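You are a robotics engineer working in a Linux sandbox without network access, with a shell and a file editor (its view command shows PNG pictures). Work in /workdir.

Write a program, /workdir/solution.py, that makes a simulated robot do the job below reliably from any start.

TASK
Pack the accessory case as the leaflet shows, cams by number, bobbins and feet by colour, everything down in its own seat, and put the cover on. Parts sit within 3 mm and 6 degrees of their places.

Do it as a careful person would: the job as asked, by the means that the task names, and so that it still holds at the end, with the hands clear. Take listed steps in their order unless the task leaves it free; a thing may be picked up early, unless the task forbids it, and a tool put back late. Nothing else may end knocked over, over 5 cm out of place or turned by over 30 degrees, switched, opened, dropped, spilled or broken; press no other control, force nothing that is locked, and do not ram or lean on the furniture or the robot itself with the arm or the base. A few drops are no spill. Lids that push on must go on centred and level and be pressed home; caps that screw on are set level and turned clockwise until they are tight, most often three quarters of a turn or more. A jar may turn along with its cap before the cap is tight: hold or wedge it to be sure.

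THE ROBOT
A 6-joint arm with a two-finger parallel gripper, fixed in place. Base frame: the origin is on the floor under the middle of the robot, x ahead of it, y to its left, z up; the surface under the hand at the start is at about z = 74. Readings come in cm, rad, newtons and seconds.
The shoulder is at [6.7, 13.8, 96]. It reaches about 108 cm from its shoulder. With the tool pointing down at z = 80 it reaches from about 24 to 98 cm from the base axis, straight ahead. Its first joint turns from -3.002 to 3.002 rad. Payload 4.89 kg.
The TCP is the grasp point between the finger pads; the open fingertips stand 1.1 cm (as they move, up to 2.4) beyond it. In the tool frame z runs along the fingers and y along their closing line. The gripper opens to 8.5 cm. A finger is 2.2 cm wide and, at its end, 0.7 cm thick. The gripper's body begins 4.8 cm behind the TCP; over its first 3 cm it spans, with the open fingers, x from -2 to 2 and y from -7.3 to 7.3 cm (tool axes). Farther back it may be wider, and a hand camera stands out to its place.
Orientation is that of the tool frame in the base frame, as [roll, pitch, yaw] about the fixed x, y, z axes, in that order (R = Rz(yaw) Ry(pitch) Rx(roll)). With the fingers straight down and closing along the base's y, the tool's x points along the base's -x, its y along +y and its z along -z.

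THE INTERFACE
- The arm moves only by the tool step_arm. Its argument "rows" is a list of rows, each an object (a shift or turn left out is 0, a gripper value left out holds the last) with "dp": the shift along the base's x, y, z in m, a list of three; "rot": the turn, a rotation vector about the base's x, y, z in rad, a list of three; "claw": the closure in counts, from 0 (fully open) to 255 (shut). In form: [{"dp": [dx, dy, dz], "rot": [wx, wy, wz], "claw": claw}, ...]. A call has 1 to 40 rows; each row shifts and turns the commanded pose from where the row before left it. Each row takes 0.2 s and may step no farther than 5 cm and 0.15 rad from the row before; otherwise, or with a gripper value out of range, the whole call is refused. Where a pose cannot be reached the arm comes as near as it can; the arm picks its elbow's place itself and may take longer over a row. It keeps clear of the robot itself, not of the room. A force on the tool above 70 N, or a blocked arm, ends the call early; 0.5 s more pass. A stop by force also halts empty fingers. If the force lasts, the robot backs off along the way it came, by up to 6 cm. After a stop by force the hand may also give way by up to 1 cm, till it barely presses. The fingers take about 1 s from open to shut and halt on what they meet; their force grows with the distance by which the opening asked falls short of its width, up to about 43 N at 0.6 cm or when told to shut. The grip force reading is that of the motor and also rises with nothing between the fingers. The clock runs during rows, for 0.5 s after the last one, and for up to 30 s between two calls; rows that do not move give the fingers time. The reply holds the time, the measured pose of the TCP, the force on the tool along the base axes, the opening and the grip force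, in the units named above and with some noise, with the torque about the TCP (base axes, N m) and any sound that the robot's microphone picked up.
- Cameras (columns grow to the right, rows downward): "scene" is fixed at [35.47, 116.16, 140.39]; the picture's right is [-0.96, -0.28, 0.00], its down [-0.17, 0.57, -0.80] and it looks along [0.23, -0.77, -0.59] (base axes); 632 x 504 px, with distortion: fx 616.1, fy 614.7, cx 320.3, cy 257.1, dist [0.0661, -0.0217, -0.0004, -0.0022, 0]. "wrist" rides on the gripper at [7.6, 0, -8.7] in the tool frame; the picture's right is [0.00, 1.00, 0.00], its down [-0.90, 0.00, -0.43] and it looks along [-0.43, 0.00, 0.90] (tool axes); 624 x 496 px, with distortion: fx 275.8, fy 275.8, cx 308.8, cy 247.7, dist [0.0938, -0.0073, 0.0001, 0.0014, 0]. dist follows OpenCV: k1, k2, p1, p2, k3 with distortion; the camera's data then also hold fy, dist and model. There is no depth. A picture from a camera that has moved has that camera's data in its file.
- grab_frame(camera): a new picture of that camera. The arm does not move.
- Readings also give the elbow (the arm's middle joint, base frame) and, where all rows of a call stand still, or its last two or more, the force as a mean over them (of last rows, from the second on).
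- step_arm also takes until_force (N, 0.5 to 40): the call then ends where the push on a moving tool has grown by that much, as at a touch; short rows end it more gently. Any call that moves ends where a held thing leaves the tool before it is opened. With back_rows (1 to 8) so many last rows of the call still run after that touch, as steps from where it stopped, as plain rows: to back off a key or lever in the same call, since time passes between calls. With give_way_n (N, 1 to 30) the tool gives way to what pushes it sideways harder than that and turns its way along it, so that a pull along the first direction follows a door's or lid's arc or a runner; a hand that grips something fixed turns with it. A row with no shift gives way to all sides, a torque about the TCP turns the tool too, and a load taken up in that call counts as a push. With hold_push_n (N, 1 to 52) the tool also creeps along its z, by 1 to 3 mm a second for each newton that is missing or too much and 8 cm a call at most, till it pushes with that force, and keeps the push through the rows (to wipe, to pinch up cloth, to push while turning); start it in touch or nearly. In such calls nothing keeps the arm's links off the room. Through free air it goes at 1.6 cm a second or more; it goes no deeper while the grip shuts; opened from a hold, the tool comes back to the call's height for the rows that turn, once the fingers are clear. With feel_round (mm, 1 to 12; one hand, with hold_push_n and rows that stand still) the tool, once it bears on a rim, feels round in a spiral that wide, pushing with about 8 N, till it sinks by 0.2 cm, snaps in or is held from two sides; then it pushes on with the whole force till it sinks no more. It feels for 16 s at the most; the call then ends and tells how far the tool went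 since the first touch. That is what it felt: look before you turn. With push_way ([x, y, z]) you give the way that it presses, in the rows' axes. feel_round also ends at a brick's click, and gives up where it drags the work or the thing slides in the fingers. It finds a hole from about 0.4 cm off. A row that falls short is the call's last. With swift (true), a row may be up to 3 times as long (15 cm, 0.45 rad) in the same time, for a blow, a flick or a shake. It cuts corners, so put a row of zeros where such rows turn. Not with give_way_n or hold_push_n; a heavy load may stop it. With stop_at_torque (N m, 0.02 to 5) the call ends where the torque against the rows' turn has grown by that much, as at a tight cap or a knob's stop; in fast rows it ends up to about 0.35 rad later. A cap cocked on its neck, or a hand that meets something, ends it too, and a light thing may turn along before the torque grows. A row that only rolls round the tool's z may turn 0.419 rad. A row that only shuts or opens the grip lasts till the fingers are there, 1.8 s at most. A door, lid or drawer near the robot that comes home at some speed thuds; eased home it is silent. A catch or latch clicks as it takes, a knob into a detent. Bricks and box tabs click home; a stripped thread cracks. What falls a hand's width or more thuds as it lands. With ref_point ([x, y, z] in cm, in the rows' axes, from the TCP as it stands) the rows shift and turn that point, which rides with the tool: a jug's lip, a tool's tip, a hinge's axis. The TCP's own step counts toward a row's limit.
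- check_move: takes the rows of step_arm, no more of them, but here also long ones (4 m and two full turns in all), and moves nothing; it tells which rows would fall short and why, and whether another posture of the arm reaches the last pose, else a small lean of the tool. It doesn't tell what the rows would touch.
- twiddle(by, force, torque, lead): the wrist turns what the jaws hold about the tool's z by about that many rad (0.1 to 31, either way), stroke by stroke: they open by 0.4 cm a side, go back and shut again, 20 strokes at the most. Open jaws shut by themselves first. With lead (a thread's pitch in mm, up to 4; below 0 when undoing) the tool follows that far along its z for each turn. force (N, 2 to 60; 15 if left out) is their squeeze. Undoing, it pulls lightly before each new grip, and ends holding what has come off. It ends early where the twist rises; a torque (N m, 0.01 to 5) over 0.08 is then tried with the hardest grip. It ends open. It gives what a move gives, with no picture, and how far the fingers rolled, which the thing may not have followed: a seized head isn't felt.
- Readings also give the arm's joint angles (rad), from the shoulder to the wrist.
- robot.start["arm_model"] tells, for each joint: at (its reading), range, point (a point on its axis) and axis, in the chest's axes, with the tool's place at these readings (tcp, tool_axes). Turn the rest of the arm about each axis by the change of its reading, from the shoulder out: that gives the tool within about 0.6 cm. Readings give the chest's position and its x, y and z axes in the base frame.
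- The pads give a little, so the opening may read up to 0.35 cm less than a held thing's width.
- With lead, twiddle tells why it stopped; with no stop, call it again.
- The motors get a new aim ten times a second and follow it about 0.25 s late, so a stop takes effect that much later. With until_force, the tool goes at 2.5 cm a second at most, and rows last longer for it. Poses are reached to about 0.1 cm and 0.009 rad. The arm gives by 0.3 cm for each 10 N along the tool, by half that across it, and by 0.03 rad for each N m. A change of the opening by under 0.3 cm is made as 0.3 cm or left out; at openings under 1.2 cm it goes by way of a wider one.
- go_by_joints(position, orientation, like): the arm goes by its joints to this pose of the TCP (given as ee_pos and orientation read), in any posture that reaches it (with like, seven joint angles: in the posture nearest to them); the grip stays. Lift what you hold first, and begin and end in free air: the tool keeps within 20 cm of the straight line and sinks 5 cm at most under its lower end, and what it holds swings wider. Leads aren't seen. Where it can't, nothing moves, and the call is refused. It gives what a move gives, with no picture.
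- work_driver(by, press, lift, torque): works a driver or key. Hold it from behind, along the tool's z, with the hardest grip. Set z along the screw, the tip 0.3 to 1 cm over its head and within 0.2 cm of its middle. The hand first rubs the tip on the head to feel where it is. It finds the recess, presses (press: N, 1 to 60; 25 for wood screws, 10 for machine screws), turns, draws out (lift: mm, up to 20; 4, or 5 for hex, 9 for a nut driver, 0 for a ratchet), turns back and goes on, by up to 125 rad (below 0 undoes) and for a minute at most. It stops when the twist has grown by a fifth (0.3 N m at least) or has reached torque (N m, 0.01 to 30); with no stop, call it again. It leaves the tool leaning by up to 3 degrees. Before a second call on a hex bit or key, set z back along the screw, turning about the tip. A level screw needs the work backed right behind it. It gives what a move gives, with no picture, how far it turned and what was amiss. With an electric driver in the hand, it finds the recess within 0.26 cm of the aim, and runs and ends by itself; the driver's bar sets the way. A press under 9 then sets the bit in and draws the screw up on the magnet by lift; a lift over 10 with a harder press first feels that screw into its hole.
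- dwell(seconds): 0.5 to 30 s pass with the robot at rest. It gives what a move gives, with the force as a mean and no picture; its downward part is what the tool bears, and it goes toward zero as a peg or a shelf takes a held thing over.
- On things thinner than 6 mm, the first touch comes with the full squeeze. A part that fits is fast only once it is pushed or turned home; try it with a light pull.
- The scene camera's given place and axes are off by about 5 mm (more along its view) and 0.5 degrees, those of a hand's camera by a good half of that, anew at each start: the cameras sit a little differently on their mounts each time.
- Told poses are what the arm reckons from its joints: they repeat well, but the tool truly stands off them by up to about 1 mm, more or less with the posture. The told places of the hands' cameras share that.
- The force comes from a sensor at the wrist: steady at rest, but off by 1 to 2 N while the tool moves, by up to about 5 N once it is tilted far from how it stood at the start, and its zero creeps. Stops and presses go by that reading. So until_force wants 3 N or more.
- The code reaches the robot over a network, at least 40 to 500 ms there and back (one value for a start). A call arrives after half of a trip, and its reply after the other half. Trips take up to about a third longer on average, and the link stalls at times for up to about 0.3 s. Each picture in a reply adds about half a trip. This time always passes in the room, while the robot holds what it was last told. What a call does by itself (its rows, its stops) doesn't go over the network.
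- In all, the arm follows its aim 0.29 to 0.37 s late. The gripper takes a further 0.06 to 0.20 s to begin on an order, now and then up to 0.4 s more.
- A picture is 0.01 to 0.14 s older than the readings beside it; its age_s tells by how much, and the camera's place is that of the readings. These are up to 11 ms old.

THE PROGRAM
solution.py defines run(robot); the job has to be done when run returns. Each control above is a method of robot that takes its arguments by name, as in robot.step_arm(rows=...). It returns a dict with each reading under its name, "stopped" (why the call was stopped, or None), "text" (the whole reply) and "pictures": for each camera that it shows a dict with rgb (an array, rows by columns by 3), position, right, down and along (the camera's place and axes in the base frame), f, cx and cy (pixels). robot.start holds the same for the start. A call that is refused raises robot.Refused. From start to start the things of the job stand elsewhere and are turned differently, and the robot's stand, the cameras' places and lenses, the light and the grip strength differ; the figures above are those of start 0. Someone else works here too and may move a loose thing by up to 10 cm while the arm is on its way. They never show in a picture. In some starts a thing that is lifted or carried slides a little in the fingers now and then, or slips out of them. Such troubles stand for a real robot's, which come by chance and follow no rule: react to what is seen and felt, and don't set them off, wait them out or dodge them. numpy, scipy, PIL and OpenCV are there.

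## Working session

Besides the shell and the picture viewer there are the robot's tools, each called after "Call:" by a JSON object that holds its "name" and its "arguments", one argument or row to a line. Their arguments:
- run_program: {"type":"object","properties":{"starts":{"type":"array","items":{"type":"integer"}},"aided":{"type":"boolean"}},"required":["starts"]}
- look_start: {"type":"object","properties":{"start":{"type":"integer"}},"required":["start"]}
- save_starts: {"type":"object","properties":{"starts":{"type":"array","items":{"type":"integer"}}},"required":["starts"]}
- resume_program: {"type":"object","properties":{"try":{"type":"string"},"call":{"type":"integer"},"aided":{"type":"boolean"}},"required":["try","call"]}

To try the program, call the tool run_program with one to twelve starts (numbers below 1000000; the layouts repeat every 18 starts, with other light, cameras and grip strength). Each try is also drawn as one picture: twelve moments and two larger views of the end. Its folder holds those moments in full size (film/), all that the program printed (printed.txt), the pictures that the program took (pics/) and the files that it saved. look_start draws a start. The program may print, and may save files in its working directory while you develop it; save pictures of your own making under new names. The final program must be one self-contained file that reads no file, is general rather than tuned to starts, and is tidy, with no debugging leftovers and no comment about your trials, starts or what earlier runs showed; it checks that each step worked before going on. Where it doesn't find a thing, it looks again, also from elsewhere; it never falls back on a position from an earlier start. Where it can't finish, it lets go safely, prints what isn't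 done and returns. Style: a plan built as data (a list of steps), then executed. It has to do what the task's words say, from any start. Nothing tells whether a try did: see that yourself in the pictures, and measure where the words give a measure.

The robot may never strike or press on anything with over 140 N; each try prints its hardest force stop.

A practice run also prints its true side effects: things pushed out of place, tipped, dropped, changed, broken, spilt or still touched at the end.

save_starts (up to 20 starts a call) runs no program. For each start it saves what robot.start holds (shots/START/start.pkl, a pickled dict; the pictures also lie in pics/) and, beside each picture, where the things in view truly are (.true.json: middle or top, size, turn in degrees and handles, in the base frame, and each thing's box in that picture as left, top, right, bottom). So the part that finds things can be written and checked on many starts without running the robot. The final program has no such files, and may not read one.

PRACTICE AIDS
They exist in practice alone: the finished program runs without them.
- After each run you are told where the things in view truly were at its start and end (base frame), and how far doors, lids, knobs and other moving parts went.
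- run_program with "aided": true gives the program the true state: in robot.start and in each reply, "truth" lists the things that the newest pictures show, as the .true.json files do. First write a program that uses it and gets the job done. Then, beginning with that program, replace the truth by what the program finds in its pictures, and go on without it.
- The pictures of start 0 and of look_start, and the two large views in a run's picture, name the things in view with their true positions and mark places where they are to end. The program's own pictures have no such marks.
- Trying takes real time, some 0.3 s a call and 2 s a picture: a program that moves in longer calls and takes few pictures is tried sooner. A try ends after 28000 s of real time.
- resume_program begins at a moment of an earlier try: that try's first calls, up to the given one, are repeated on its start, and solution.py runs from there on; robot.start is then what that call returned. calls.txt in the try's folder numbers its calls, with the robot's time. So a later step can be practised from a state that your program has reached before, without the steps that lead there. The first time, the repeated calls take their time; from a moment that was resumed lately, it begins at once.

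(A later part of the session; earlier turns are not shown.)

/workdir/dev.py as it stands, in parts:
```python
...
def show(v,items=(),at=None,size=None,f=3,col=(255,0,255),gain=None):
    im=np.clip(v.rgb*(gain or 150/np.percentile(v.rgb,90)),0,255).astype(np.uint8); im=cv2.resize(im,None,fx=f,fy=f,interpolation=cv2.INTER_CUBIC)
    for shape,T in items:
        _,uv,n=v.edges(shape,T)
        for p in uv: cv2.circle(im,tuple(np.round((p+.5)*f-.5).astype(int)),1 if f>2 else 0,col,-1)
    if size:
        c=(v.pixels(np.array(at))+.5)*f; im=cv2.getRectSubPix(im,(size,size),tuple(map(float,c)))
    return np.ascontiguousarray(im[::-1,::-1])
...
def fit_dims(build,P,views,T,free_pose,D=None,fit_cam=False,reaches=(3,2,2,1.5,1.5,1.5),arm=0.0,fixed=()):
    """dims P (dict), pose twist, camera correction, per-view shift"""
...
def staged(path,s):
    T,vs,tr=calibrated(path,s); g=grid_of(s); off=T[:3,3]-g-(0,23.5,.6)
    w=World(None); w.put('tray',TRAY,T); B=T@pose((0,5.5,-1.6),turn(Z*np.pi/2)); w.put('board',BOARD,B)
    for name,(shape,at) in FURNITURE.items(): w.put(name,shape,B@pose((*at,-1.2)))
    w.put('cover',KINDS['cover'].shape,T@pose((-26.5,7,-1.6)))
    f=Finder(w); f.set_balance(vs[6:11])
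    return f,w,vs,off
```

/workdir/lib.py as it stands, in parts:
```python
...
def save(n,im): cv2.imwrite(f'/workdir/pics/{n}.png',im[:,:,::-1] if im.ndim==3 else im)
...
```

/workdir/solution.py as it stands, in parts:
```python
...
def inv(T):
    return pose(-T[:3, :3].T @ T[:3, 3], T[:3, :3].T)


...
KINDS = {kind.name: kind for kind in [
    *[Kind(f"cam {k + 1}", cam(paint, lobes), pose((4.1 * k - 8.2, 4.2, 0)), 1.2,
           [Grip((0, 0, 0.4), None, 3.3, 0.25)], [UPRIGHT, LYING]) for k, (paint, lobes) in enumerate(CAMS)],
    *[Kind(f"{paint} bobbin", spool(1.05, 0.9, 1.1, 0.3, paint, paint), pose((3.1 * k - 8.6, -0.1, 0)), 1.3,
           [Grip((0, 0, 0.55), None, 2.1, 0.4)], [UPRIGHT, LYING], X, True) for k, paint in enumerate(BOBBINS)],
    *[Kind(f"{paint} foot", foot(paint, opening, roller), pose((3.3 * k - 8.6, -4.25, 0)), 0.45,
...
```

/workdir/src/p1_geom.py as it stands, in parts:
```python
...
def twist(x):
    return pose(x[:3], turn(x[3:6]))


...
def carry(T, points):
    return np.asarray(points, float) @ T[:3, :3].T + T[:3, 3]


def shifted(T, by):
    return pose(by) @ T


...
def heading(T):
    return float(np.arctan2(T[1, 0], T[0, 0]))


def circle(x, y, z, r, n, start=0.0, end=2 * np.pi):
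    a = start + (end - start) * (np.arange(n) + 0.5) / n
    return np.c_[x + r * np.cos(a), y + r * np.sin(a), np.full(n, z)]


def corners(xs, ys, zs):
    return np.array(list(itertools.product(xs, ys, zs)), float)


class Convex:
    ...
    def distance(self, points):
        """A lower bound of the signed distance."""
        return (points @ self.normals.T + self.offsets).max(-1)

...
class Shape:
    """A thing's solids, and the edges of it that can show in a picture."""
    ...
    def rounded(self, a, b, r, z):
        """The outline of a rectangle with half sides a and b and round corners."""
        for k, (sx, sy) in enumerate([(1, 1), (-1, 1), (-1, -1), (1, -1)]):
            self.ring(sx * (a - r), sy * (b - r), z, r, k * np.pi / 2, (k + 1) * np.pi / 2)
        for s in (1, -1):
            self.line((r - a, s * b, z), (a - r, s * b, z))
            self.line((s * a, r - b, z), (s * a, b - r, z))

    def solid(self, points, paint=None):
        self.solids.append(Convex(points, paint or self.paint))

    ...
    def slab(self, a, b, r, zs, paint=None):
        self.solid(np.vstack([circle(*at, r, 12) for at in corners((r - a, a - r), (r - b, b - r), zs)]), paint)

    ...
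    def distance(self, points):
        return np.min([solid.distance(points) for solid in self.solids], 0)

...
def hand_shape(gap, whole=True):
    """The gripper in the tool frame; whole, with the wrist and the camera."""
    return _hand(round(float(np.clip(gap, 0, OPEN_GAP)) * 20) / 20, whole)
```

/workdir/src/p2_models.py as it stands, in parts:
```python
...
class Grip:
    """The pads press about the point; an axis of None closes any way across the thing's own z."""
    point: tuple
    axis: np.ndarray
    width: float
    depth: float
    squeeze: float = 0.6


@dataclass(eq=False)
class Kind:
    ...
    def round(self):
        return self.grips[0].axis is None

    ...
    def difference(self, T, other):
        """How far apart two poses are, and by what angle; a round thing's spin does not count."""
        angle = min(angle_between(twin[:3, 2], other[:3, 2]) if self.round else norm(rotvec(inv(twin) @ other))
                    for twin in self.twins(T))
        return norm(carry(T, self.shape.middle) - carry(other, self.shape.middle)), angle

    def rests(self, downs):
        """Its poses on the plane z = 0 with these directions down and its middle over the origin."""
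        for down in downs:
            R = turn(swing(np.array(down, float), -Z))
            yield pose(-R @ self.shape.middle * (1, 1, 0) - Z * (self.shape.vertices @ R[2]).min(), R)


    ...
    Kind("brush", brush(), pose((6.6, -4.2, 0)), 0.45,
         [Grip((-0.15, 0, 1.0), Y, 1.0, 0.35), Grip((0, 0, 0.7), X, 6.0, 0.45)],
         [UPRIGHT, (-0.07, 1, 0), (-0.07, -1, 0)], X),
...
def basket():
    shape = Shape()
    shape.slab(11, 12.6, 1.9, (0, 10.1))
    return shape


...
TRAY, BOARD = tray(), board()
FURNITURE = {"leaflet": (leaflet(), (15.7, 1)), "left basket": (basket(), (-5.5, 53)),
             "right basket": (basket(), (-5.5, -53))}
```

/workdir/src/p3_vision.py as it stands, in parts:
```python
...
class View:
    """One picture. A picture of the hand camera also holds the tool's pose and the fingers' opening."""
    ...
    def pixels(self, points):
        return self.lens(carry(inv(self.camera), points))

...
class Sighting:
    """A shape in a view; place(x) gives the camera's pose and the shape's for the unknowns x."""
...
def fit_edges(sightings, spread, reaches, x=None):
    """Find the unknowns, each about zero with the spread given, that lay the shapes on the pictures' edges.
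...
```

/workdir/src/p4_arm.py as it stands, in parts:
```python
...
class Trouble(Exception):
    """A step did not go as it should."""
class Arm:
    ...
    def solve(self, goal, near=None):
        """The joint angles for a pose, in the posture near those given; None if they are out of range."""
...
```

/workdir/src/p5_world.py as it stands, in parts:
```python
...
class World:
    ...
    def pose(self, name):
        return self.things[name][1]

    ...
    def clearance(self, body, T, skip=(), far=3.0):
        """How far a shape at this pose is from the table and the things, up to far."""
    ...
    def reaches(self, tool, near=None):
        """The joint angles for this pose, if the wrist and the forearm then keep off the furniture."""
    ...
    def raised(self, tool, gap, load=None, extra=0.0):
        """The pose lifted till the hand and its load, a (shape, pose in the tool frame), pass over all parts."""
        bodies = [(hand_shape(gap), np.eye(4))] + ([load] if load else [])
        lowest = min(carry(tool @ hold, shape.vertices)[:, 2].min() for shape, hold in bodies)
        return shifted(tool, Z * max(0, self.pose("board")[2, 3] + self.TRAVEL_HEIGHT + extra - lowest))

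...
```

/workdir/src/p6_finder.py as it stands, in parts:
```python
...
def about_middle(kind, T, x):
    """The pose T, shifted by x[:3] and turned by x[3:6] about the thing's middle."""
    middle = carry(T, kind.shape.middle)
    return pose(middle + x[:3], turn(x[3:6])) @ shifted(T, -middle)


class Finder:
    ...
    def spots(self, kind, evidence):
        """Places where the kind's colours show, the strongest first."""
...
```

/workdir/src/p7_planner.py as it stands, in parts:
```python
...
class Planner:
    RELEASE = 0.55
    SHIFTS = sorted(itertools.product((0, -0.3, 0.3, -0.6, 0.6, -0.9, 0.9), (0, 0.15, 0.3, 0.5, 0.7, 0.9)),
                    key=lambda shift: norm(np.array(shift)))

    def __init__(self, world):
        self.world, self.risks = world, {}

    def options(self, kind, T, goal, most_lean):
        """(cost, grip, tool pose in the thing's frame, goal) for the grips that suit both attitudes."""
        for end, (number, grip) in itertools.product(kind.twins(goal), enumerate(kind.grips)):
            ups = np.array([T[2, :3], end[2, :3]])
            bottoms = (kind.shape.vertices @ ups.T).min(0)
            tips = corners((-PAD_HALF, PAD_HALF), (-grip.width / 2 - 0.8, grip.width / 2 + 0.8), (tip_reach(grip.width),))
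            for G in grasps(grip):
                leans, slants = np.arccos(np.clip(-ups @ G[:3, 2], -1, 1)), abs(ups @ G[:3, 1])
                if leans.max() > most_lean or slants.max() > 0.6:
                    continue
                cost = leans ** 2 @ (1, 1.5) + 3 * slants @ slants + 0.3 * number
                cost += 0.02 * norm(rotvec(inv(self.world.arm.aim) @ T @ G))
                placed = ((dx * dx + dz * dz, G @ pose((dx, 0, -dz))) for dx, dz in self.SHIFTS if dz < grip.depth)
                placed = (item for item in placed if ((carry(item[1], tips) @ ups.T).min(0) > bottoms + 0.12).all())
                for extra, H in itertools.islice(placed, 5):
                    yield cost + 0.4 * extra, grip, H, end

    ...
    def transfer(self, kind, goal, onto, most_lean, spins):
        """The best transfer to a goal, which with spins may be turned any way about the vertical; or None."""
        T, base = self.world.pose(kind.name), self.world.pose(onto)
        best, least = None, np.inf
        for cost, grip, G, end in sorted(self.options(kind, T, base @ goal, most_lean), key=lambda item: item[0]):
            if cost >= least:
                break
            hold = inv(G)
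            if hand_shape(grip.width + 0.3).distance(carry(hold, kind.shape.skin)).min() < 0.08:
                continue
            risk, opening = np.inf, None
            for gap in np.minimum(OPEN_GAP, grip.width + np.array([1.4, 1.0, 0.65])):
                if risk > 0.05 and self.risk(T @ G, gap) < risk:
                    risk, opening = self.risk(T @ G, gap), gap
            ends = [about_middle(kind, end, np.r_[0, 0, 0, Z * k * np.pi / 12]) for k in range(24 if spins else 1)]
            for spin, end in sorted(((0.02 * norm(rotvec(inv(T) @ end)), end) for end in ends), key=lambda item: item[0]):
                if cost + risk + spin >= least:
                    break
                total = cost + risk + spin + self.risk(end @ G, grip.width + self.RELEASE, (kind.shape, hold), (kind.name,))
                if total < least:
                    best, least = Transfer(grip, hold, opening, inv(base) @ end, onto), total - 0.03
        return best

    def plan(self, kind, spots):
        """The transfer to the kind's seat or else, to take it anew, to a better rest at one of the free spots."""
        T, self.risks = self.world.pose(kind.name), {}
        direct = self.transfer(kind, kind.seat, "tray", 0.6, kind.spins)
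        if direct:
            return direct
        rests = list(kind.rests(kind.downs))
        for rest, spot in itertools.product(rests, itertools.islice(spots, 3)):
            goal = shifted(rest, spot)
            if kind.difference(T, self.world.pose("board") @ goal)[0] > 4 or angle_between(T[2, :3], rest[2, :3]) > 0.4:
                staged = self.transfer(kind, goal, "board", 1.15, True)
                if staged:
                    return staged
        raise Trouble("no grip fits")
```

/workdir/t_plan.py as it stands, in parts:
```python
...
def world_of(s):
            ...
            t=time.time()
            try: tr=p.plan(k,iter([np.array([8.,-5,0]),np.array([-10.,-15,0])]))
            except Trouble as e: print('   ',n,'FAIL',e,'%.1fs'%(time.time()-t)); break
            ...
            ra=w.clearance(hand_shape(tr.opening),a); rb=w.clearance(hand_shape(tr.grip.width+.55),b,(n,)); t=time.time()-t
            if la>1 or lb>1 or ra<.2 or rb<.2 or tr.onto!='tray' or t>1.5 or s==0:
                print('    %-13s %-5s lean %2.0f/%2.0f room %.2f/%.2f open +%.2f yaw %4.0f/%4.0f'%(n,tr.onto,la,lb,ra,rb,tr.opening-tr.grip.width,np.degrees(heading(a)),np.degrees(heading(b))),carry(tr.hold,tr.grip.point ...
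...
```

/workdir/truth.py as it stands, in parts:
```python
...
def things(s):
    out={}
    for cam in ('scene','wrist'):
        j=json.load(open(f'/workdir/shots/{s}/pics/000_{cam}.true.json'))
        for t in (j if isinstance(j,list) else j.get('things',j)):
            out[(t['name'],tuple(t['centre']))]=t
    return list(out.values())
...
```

```bash
cd /workdir && cat > t1.py <<'EOF'
__name__='x'
exec(open('/workdir/t_plan.py').read())
ims=[]
for s,n in ((16,'brass foot'),(6,'needle tube'),(4,'oiler'),(17,'brass foot'),(2,'white foot'),(14,'brush')):
    w=world_of(s); v=View(w.arm.robot.start['pictures']['scene'])
    im=show(v,[w.things[n]],w.pose(n)[:3,3],560,4)[::-1,::-1].copy()
    c=(v.pixels(w.pose(n)[:3,3])+.5)*4
    for m in ('left basket','leaflet','cover','board'):
        sh,T=w.things[m]
        for p in v.pixels(carry(T,sh.vertices)): cv2.circle(im,tuple(((p+.5)*4-c+280).astype(int)),3,(255,255,0),-1)
    ims.append(im)
lib.save('t',np.vstack([np.hstack(ims[:3]),np.hstack(ims[3:])]))
EOF
python t1.py
```

```text
(no output)
```

View /workdir/pics/t.png

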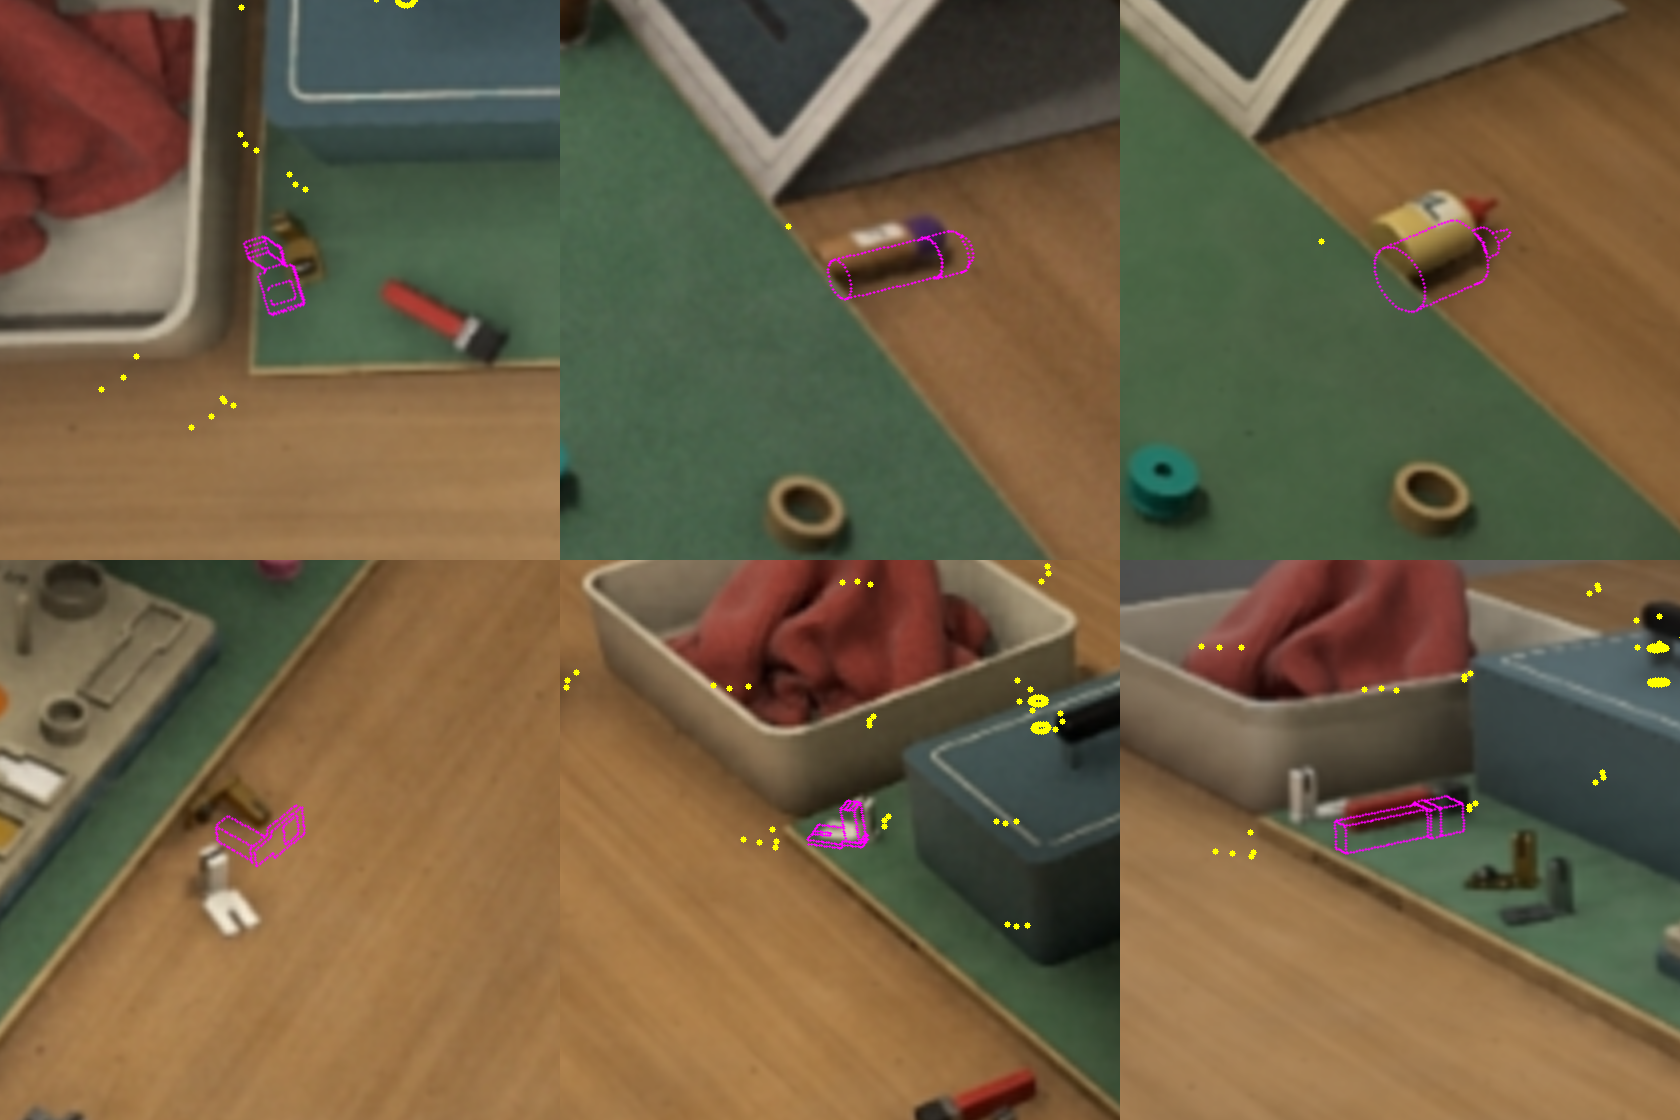

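```bash
cd /workdir && cat > t1.py <<'EOF'
exec(open('/workdir/dev.py').read())
def bk(P):
    s=Shape('mat',0.5); s.slab(P['a']-.5,P['b']-.5,1.5,(0,.1)); s.rounded(P['a'],P['b'],P['r'],P['h']); s.rounded(P['a']-P['w'],P['b']-P['w'],P['r']-P['w'],P['h']); return s
ims=[]
for s in (8,13,1):
    f,w,vs,off=staged(f'runs/009_start{s}/log.pkl',s)
    sh,T=w.things['left basket']; row=[]
    for i in (2,3,8):
        v=vs[i]; row.append(show(v,[(bk(dict(a=11,b=12.6,r=1.9,h=10.1,w=.6)),T)],f=1))
    ims.append(np.hstack(row))
lib.save('t',np.vstack(ims))
EOF
python t1.py
```

```text
(no output)
```

View /workdir/pics/t.png

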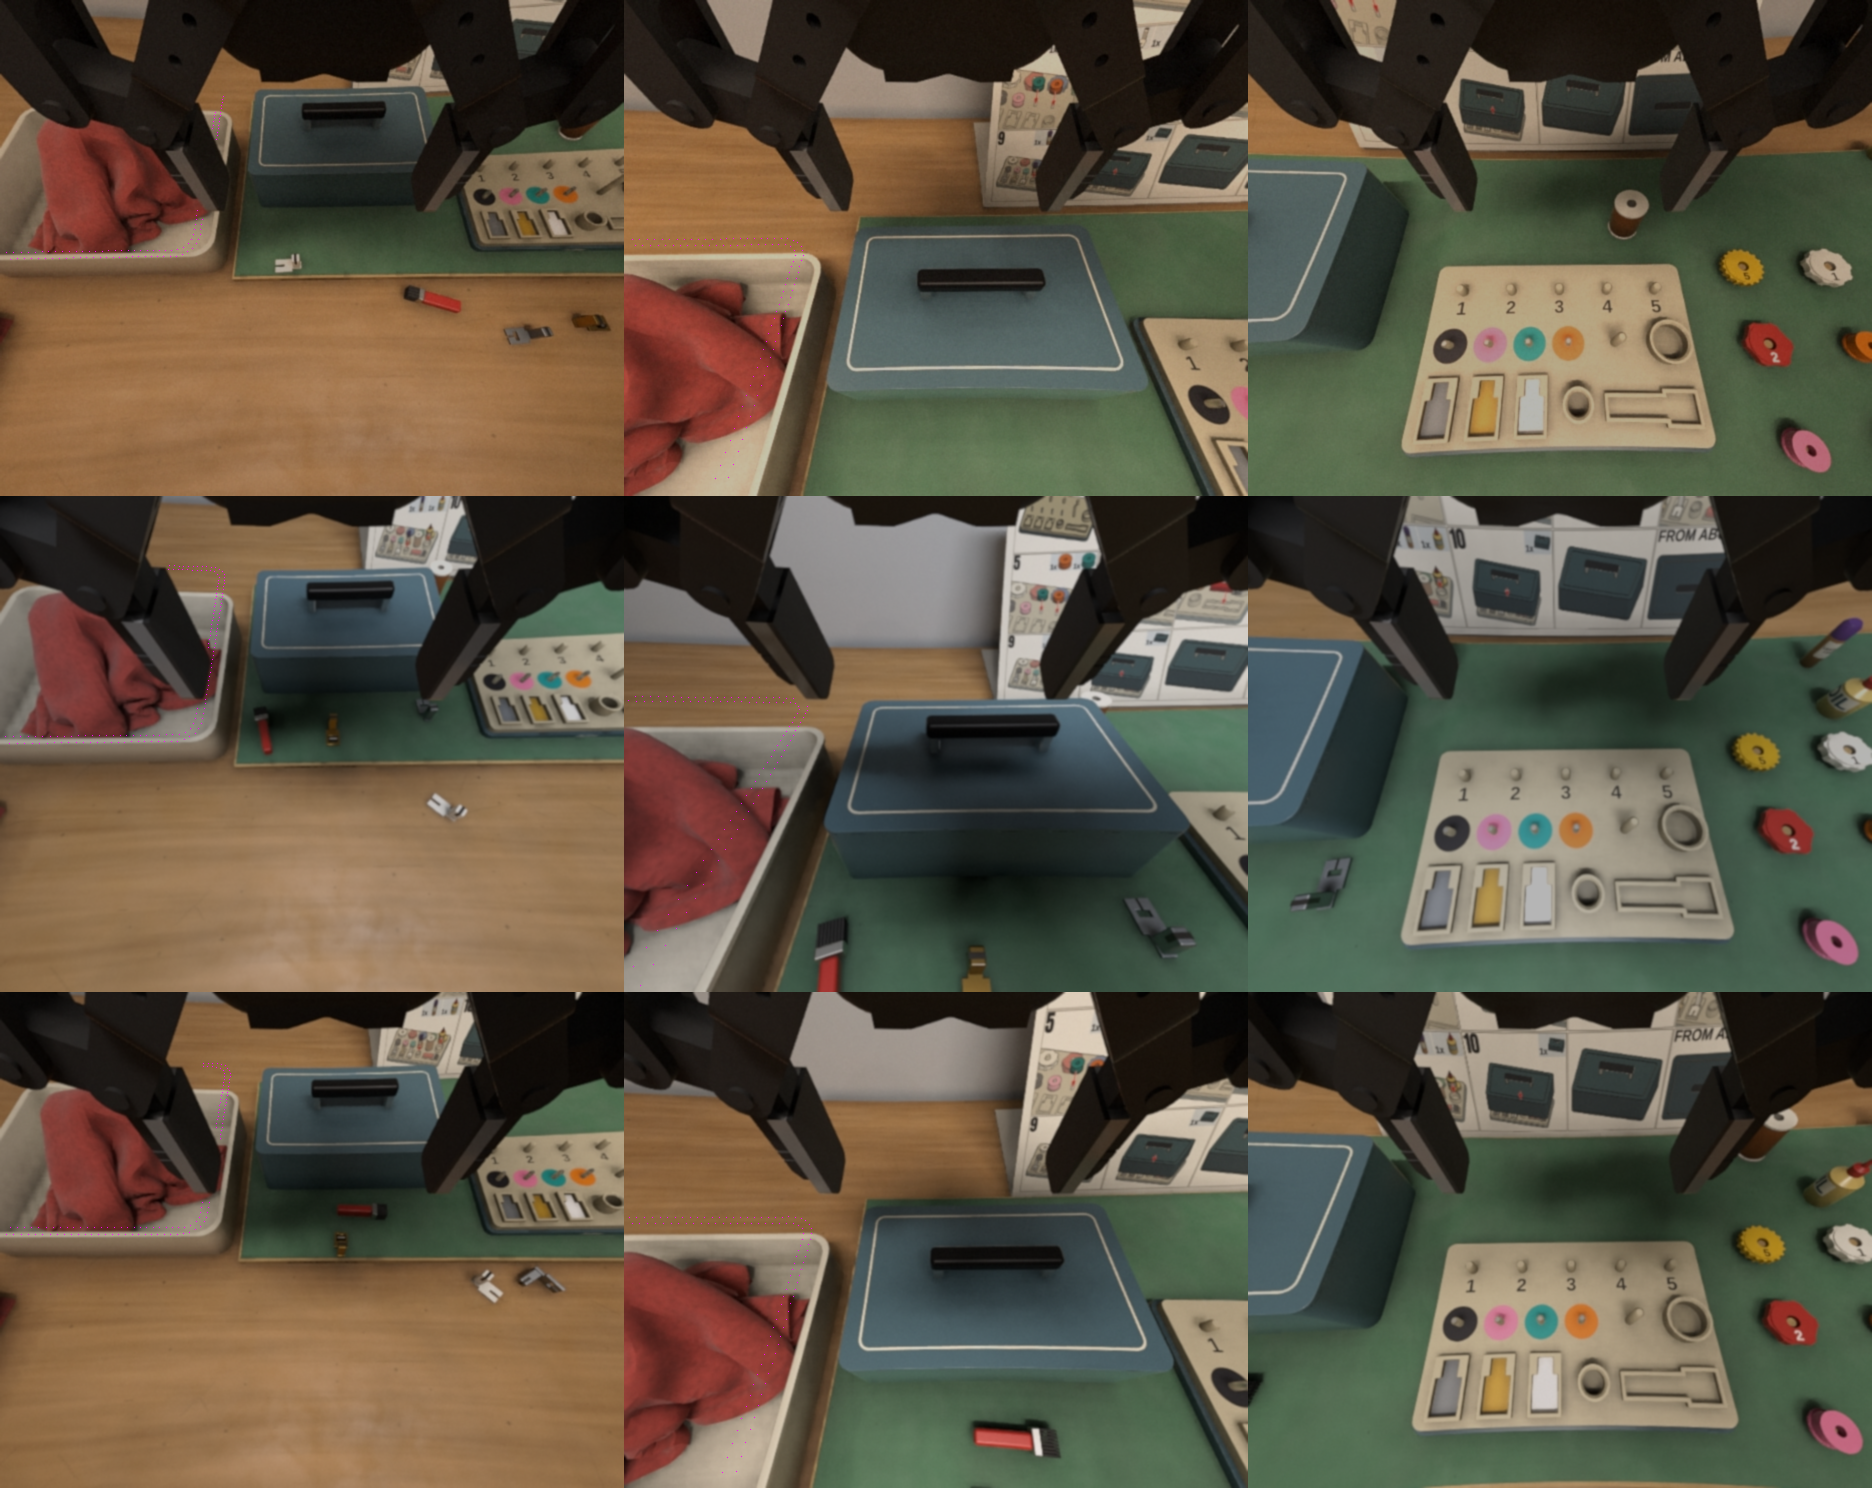

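```bash
cd /workdir && cat > t1.py <<'EOF'
exec(open('/workdir/dev.py').read())
def bk(P):
    s=Shape('mat',0.5); s.slab(9,9,1.5,(0,.1)); s.rounded(P['a'],P['b'],P['r'],P['h']); s.rounded(P['a']-P['w'],P['b']-P['w'],P['r']-P['w'],P['h']); return s
ims=[]
for s in (8,13,1):
    f,w,vs,off=staged(f'runs/009_start{s}/log.pkl',s)
    for name,idx in (('left basket',(2,3)),('right basket',(0,5))):
        sh,T=w.things[name]; V=[vs[i] for i in idx]; best=None
        for h in (6,7,8,9):
          for dy in (-1,0,1):
            S=bk(dict(a=11,b=12.6,r=1.9,h=h,w=.6)); T1=T@pose((0,dy,0))
            x,share,n=fit_edges([Sighting(v,S,lambda x,v=v:(v.camera,T1@twist(x))) for v in V],[1,1,1,FIXED,FIXED,.05],[12,8,5,3,2])
            if best is None or share>best[0]: best=(share,h,T1@twist(x))
        P=dict(a=11,b=12.6,r=1.9,h=best[1]+best[2][2,3]-T[2,3],w=.6); T2=best[2].copy(); T2[2,3]=T[2,3]
        P,T2,_,_=fit_dims(bk,P,V,T2,[1,1,0,0,0,1],reaches=(5,4,3,2,2))
        print(s,name,best[0],P,(inv(w.pose('board'))@T2)[:3,3],np.degrees(heading(T2)))
        if name[0]=='l': ims.append(np.vstack([show(v,[(bk(P),T2)],T2[:3,3]+(0,-8,8),500,2) for v in V]))
lib.save('t',np.hstack(ims))
EOF
python t1.py
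```

```text
n 275 med 0.25 share 0.749
8 left basket 0.720098293654243 {'a': 10.991, 'b': 12.632, 'r': 2.223, 'h': 6.057, 'w': 0.592} [-4.37 53.27 -1.2 ] -0.10016370219871079
n 291 med 0.276 share 0.74
8 right basket 0.6703250075324497 {'a': 10.981, 'b': 12.764, 'r': 2.211, 'h': 5.903, 'w': 0.577} [ -4.25 -53.5   -1.2 ] 0.04305963941975477
n 323 med 0.177 share 0.815
13 left basket 0.7498041806298759 {'a': 10.925, 'b': 12.7, 'r': 2.344, 'h': 5.458, 'w': 0.584} [-3.37 53.64 -1.2 ] 0.12017493530606534
n 258 med 0.272 share 0.665
13 right basket 0.646455028860541 {'a': 11.028, 'b': 12.662, 'r': 2.295, 'h': 5.925, 'w': 0.612} [ -4.51 -53.34  -1.2 ] 0.22970491097155302
n 307 med 0.239 share 0.754
1 left basket 0.700081195209873 {'a': 11.002, 'b': 12.702, 'r': 2.239, 'h': 6.0, 'w': 0.595} [-4.3  53.34 -1.2 ] -0.09356879552076504
n 276 med 0.272 share 0.733
1 right basket 0.6919363212333765 {'a': 11.004, 'b': 12.601, 'r': 2.231, 'h': 5.89, 'w': 0.574} [ -4.25 -53.31  -1.2 ] 0.01590602263953385
```

View /workdir/pics/t.png

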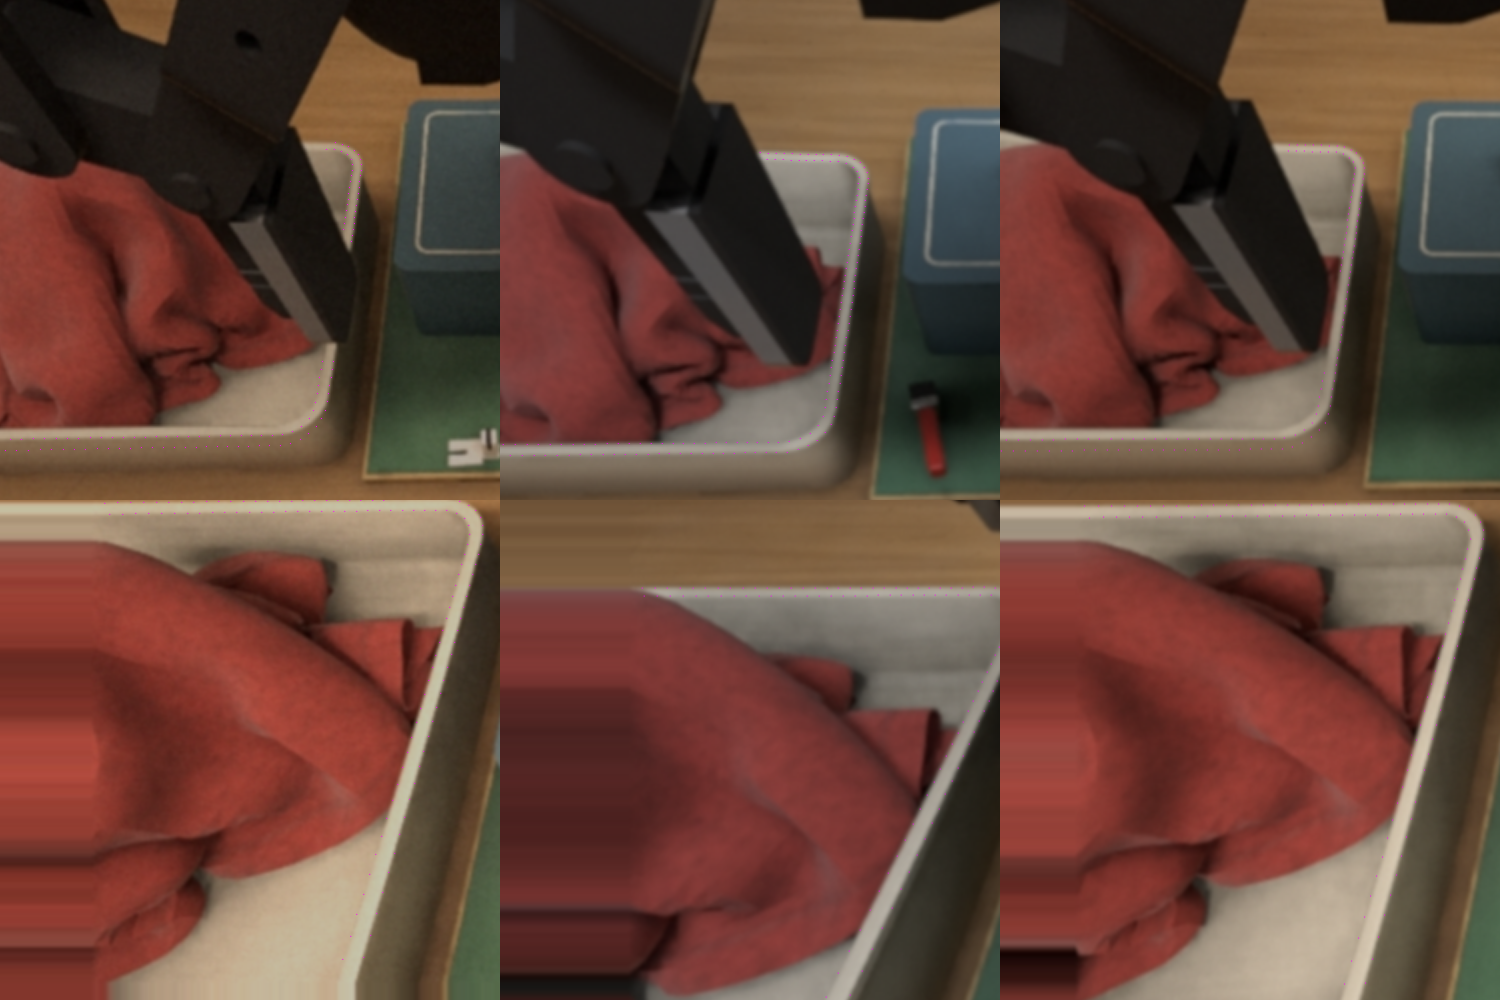

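```bash
cd /workdir && python - <<'EOF'
p='src/p2_models.py'; s=open(p).read()
s=s.replace('''    shape.slab(11, 12.6, 1.9, (0, 10.1))
''','''    shape.slab(11.1, 12.8, 2.2, (0, 6.2))
    shape.solid(np.vstack([corners((-9, 9), (-10, 10), (6,)), corners((-5, 5), (-6, 6), (11,))]))
''').replace("(-5.5, 53))","(-4.3, 53.3))").replace("(-5.5, -53))","(-4.3, -53.3))")
s=s.replace('''    """The pads press about the point; an axis of None closes any way across the thing's own z."""''','''    """The pads press about the point; an axis of None closes any way across the thing's own z.

    depth, least: how far the fingertips should, and must, pass the point. squeeze: what is asked below the width.
    """''')
s=s.replace("    squeeze: float = 0.6\n","    squeeze: float = 0.6\n    least: float = 0.05\n")
s=s.replace("Grip((0, 0, 0.7), X, 6.0, 0.45)","Grip((0, 0, 0.7), X, 6.0, 0.45, least=-0.35)")
open(p,'w').write(s)
p='src/p7_planner.py'; s=open(p).read()
s=s.replace("for dx, dz in self.SHIFTS if dz < grip.depth)","for dx, dz in self.SHIFTS\n                          if grip.depth - dz >= grip.least)")
s=s.replace("(0, 0.15, 0.3, 0.5, 0.7, 0.9))","(0, 0.15, 0.3, 0.45, 0.6, 0.75))")
s=s.replace('''        """The best transfer to a goal, which with spins may be turned any way about the vertical; or None."""''','''        """The best transfer to a goal, which may be turned about the vertical by one of the spins; or None."""''')
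s=s.replace("np.r_[0, 0, 0, Z * k * np.pi / 12]) for k in range(24 if spins else 1)]","np.r_[0, 0, 0, Z * spin]) for spin in spins]")
old=s[s.index("    def plan(self"):]
new='''    def plan(self, kind, spots):
        """The transfer to the kind's seat or else, to take it anew, to a better rest at one of the free spots."""
        T, self.risks = self.world.pose(kind.name), {}
        found = self.transfer(kind, kind.seat, "tray", 0.6, self.ALL_ROUND if kind.spins else [0])
        for rest, spot in itertools.product(kind.rests(kind.downs), spots):
            if found:
                break
            goal, spins = shifted(rest, spot), self.ALL_ROUND
            if rest[2, 2] < 0.9:
                # A thing that still lies is easiest to stand up with its top toward the robot.
                outward = self.world.pose("board")[:3, :3].T @ carry(self.world.pose("board"), spot)
                towards = np.arctan2(-outward[1], -outward[0]) - np.arctan2(rest[1, 2], rest[0, 2])
                goal, spins = about_middle(kind, goal, np.r_[0, 0, 0, Z * towards]), (0, -0.26, 0.26)
            apart, angle = kind.difference(T, self.world.pose("board") @ goal)
            if apart > 4 or angle > 0.4:
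                found = self.transfer(kind, goal, "board", 1.15, spins)
        if not found:
            raise Trouble("no grip fits")
        return found
'''
s=s.replace(old,new)
s=s.replace("    RELEASE = 0.55\n","    RELEASE = 0.55\n    ALL_ROUND = np.arange(24) * np.pi / 12\n")
open(p,'w').write(s)
p='t_plan.py'; s=open(p).read()
s=s.replace("iter([np.array([8.,-5,0]),np.array([-10.,-15,0])])","[np.array([-9.,-17,0]),np.array([-8.,21,0])]")
s=s.replace("or ra<.2 or rb<.2 or tr.onto!='tray' or t>1.5 or s==0","or ra<.2 or rb<.14 or tr.onto!='tray' or t>2.5")
open(p,'w').write(s)
EOF
(python t_plan.py 0 1 2 3 4 5 6 7 8 > /tmp/a.txt &  python t_plan.py 9 10 11 12 13 14 15 16 17 > /tmp/b.txt; wait); cat /tmp/a.txt /tmp/b.txt | grep -v "cover  "
```

```text
layout 0
    grey foot     tray  lean  0/ 0 room 0.12/0.85 open +1.40 yaw   93/   0 [0.   0.   1.88] 0.1s
layout 1
    grey foot     board lean 54/45 room 0.25/0.28 open +1.40 yaw  -58/ -60 [-0.9   0.    2.23] 0.1s
    brush         tray  lean  0/ 0 room 0.70/0.13 open +1.40 yaw  177/-180 [0.   0.   1.72] 0.3s
layout 2
    brass foot    tray  lean  0/ 0 room 0.12/0.85 open +1.40 yaw  133/-180 [0.   0.   1.88] 0.1s
    white foot    tray  lean 30/30 room 0.32/0.29 open +0.65 yaw -143/ -90 [-0.3   0.    2.08] 0.8s
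layout 3
    grey foot     tray  lean 15/15 room 0.22/0.69 open +1.40 yaw  144/  90 [-0.3   0.    2.08] 0.5s
    brush         board lean 15/15 room 0.33/0.31 open +1.40 yaw -124/-120 [-0.    0.    2.03] 0.8s
layout 4
    grey foot     tray  lean 15/15 room 0.41/0.27 open +1.40 yaw -136/   0 [0.   0.   1.58] 0.1s
    oiler         board lean 15/15 room 0.23/0.17 open +1.00 yaw -178/  30 [-0.3   0.    1.65] 1.4s
    oiler         board lean 60/30 room 0.19/0.75 open +1.40 yaw   30/  30 [-0.3  -0.    1.65] 0.1s
layout 5
layout 6
    brush         board lean 15/15 room 0.38/0.32 open +1.40 yaw -144/-150 [-0.    0.    2.03] 0.7s
    needle tube FAIL no grip fits 1.1s
layout 7
    grey foot     board lean 49/45 room 0.29/0.28 open +1.40 yaw -169/-165 [0.9  0.   2.33] 0.1s
layout 8
    brush         board lean  4/ 4 room 0.47/0.26 open +1.40 yaw  168/-173 [0.   0.   1.57] 0.1s
    brush         board lean  4/ 4 room 0.46/0.26 open +1.40 yaw -173/  36 [0.   0.   1.57] 0.8s
    brush         board lean  4/ 4 room 0.47/0.26 open +1.40 yaw -144/  21 [0.   0.   1.57] 0.1s
    brush         board lean  4/ 4 room 0.46/0.26 open +1.40 yaw -159/  36 [0.   0.   1.57] 1.2s
layout 9
    grey foot     tray  lean 30/30 room 0.32/0.20 open +0.65 yaw -144/-180 [0.   0.   1.73] 0.6s
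    white foot    tray  lean  0/ 0 room 0.12/0.78 open +1.40 yaw  171/-180 [0.   0.   1.88] 0.1s
layout 10
    grey foot     board lean  6/ 6 room 0.29/0.29 open +1.40 yaw -163/-170 [-0.3   0.    2.23] 0.1s
    grey foot     board lean 54/45 room 0.30/0.26 open +1.40 yaw -170/-165 [0.9  0.   2.23] 0.1s
    reel          tray  lean 15/15 room 0.73/0.69 open +1.40 yaw  178/ 180 [-0.   -0.    1.51] 1.4s
layout 11
    white foot    tray  lean  0/ 0 room 0.12/0.78 open +1.40 yaw   97/-180 [0.   0.   1.88] 0.1s
layout 12
    reel          tray  lean 15/15 room 0.73/0.69 open +1.40 yaw  179/ 180 [0.   0.   1.51] 0.9s
    oiler         tray  lean 15/15 room 0.70/0.29 open +1.40 yaw  137/ 120 [ 0.  -0.   1.8] 1.7s
layout 13
    reel          tray  lean 15/15 room 0.19/0.69 open +0.65 yaw -174/-180 [-0.3   0.    1.51] 3.8s
layout 14
    white foot    tray  lean  0/ 0 room 0.14/0.78 open +1.00 yaw -179/   0 [0.   0.   1.88] 0.1s
layout 15
layout 16
layout 17
    brass foot FAIL no grip fits 0.4s
    white foot    tray  lean  0/ 0 room 0.20/0.55 open +1.40 yaw  151/-180 [0.   0.   1.58] 0.0s
    brush         tray  lean 15/15 room 0.25/0.13 open +0.65 yaw  111/ -90 [0.3  0.   2.18] 0.3s
```

```bash
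cd /workdir && cat > t1.py <<'EOF'
__name__='x'
exec(open('/workdir/t_plan.py').read())
def why(s,n,goal,onto,lean,N=14):
    w=world_of(s); p=Planner(w); k=KINDS[n]; T=w.pose(n); print(s,n,T[:3,3],T[:3,2])
    opts=sorted(p.options(k,T,w.pose(onto)@goal,lean),key=lambda i:i[0]); print(len(opts)); seen=set()
    for cost,grip,G,end in opts:
        a=T@G; key=tuple(G[:3,:3].round(2).ravel())
        if key in seen: continue
        seen.add(key)
        if len(seen)>N: break
        gap=grip.width+.65
        cl={m:round(w.clearance(hand_shape(gap),a,[o for o in w.things if o!=m]),2) for m in w.things}; base=w.clearance(hand_shape(gap),a,list(w.things))
        print(' %.2f'%cost,'z',a[:3,2],'x',a[:3,0],'self %.2f'%hand_shape(grip.width+.3).distance(carry(inv(G),k.shape.skin)).min(),'ik',w.arm.solve(a) is not None,w.reaches(a) is not None,w.reaches(w.raised(a,gap)) is not None,'%.2f'%base,{m:c for m,c in cl.items() if c<min(base-.01,.3)})
k=KINDS['needle tube']; why(6,k.name,shifted(list(k.rests(k.downs))[1],(-9,-17,0)),'board',1.15,18)
k=KINDS['brush']; why(8,k.name,shifted(list(k.rests(k.downs))[0],(-9,-17,0)),'board',1.15)
EOF
python t1.py
```

```text
6 needle tube [95.5   9.54 74.7 ] [ 1.   -0.02  0.  ]
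86
 0.08 z [ 0. -0. -1.] x [-1.    0.02 -0.  ] self 0.17 ik False False False 0.17 {'leaflet': -1.3}
 0.14 z [ 0. -0. -1.] x [ 1.   -0.02  0.  ] self 0.17 ik False False False 0.17 {'leaflet': -1.3}
 0.36 z [ 0.26 -0.   -0.97] x [-0.97  0.02 -0.26] self 0.17 ik True True True 0.12 {'leaflet': -0.77}
 0.36 z [-0.26  0.   -0.97] x [-0.97  0.02  0.26] self 0.17 ik False False False 0.12 {'leaflet': -1.57}
 0.41 z [-0.26  0.   -0.97] x [ 0.97 -0.02 -0.26] self 0.17 ik False False False 0.12 {'leaflet': -1.57}
 0.41 z [ 0.26 -0.   -0.97] x [ 0.97 -0.02  0.26] self 0.17 ik False False False 0.12 {'leaflet': -0.77}
 0.98 z [ 0.5  -0.01 -0.87] x [-0.87  0.02 -0.5 ] self 0.17 ik True True True 0.12 {'leaflet': -0.17}
 0.98 z [-0.5   0.01 -0.87] x [-0.87  0.02  0.5 ] self 0.17 ik False False False 0.12 {'leaflet': -2.95}
 1.04 z [-0.5   0.01 -0.87] x [ 0.87 -0.02 -0.5 ] self 0.17 ik False False False 0.12 {'leaflet': -2.95}
 1.04 z [ 0.5  -0.01 -0.87] x [ 0.87 -0.02  0.5 ] self 0.17 ik False False False 0.12 {'leaflet': -0.17}
 1.93 z [ 0.71 -0.01 -0.71] x [-0.71  0.01 -0.71] self 0.17 ik True False True 0.18 {'board': 0.05, 'cam 1': -0.16}
 1.93 z [-0.71  0.01 -0.71] x [-0.71  0.01  0.71] self 0.17 ik False False False 0.18 {'leaflet': -2.95}
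 1.97 z [-0.71  0.01 -0.71] x [ 0.71 -0.01 -0.71] self 0.17 ik False False False 0.18 {'leaflet': -2.95}
 1.97 z [ 0.71 -0.01 -0.71] x [ 0.71 -0.01  0.71] self 0.17 ik False False False 0.18 {}
 3.10 z [ 0.87 -0.02 -0.5 ] x [-0.5   0.01 -0.87] self 0.17 ik True False True -2.28 {}
 3.10 z [-0.87  0.02 -0.5 ] x [-0.5   0.01  0.87] self 0.17 ik False False False 0.11 {'leaflet': -2.93}
 3.14 z [-0.87  0.02 -0.5 ] x [ 0.5  -0.01 -0.87] self 0.17 ik False False False -2.28 {'leaflet': -2.93}
 3.14 z [ 0.87 -0.02 -0.5 ] x [ 0.5  -0.01  0.87] self 0.17 ik False False False 0.11 {}
8 brush [47.48 55.45 74.7 ] [-0.98  0.21  0.  ]
0
```

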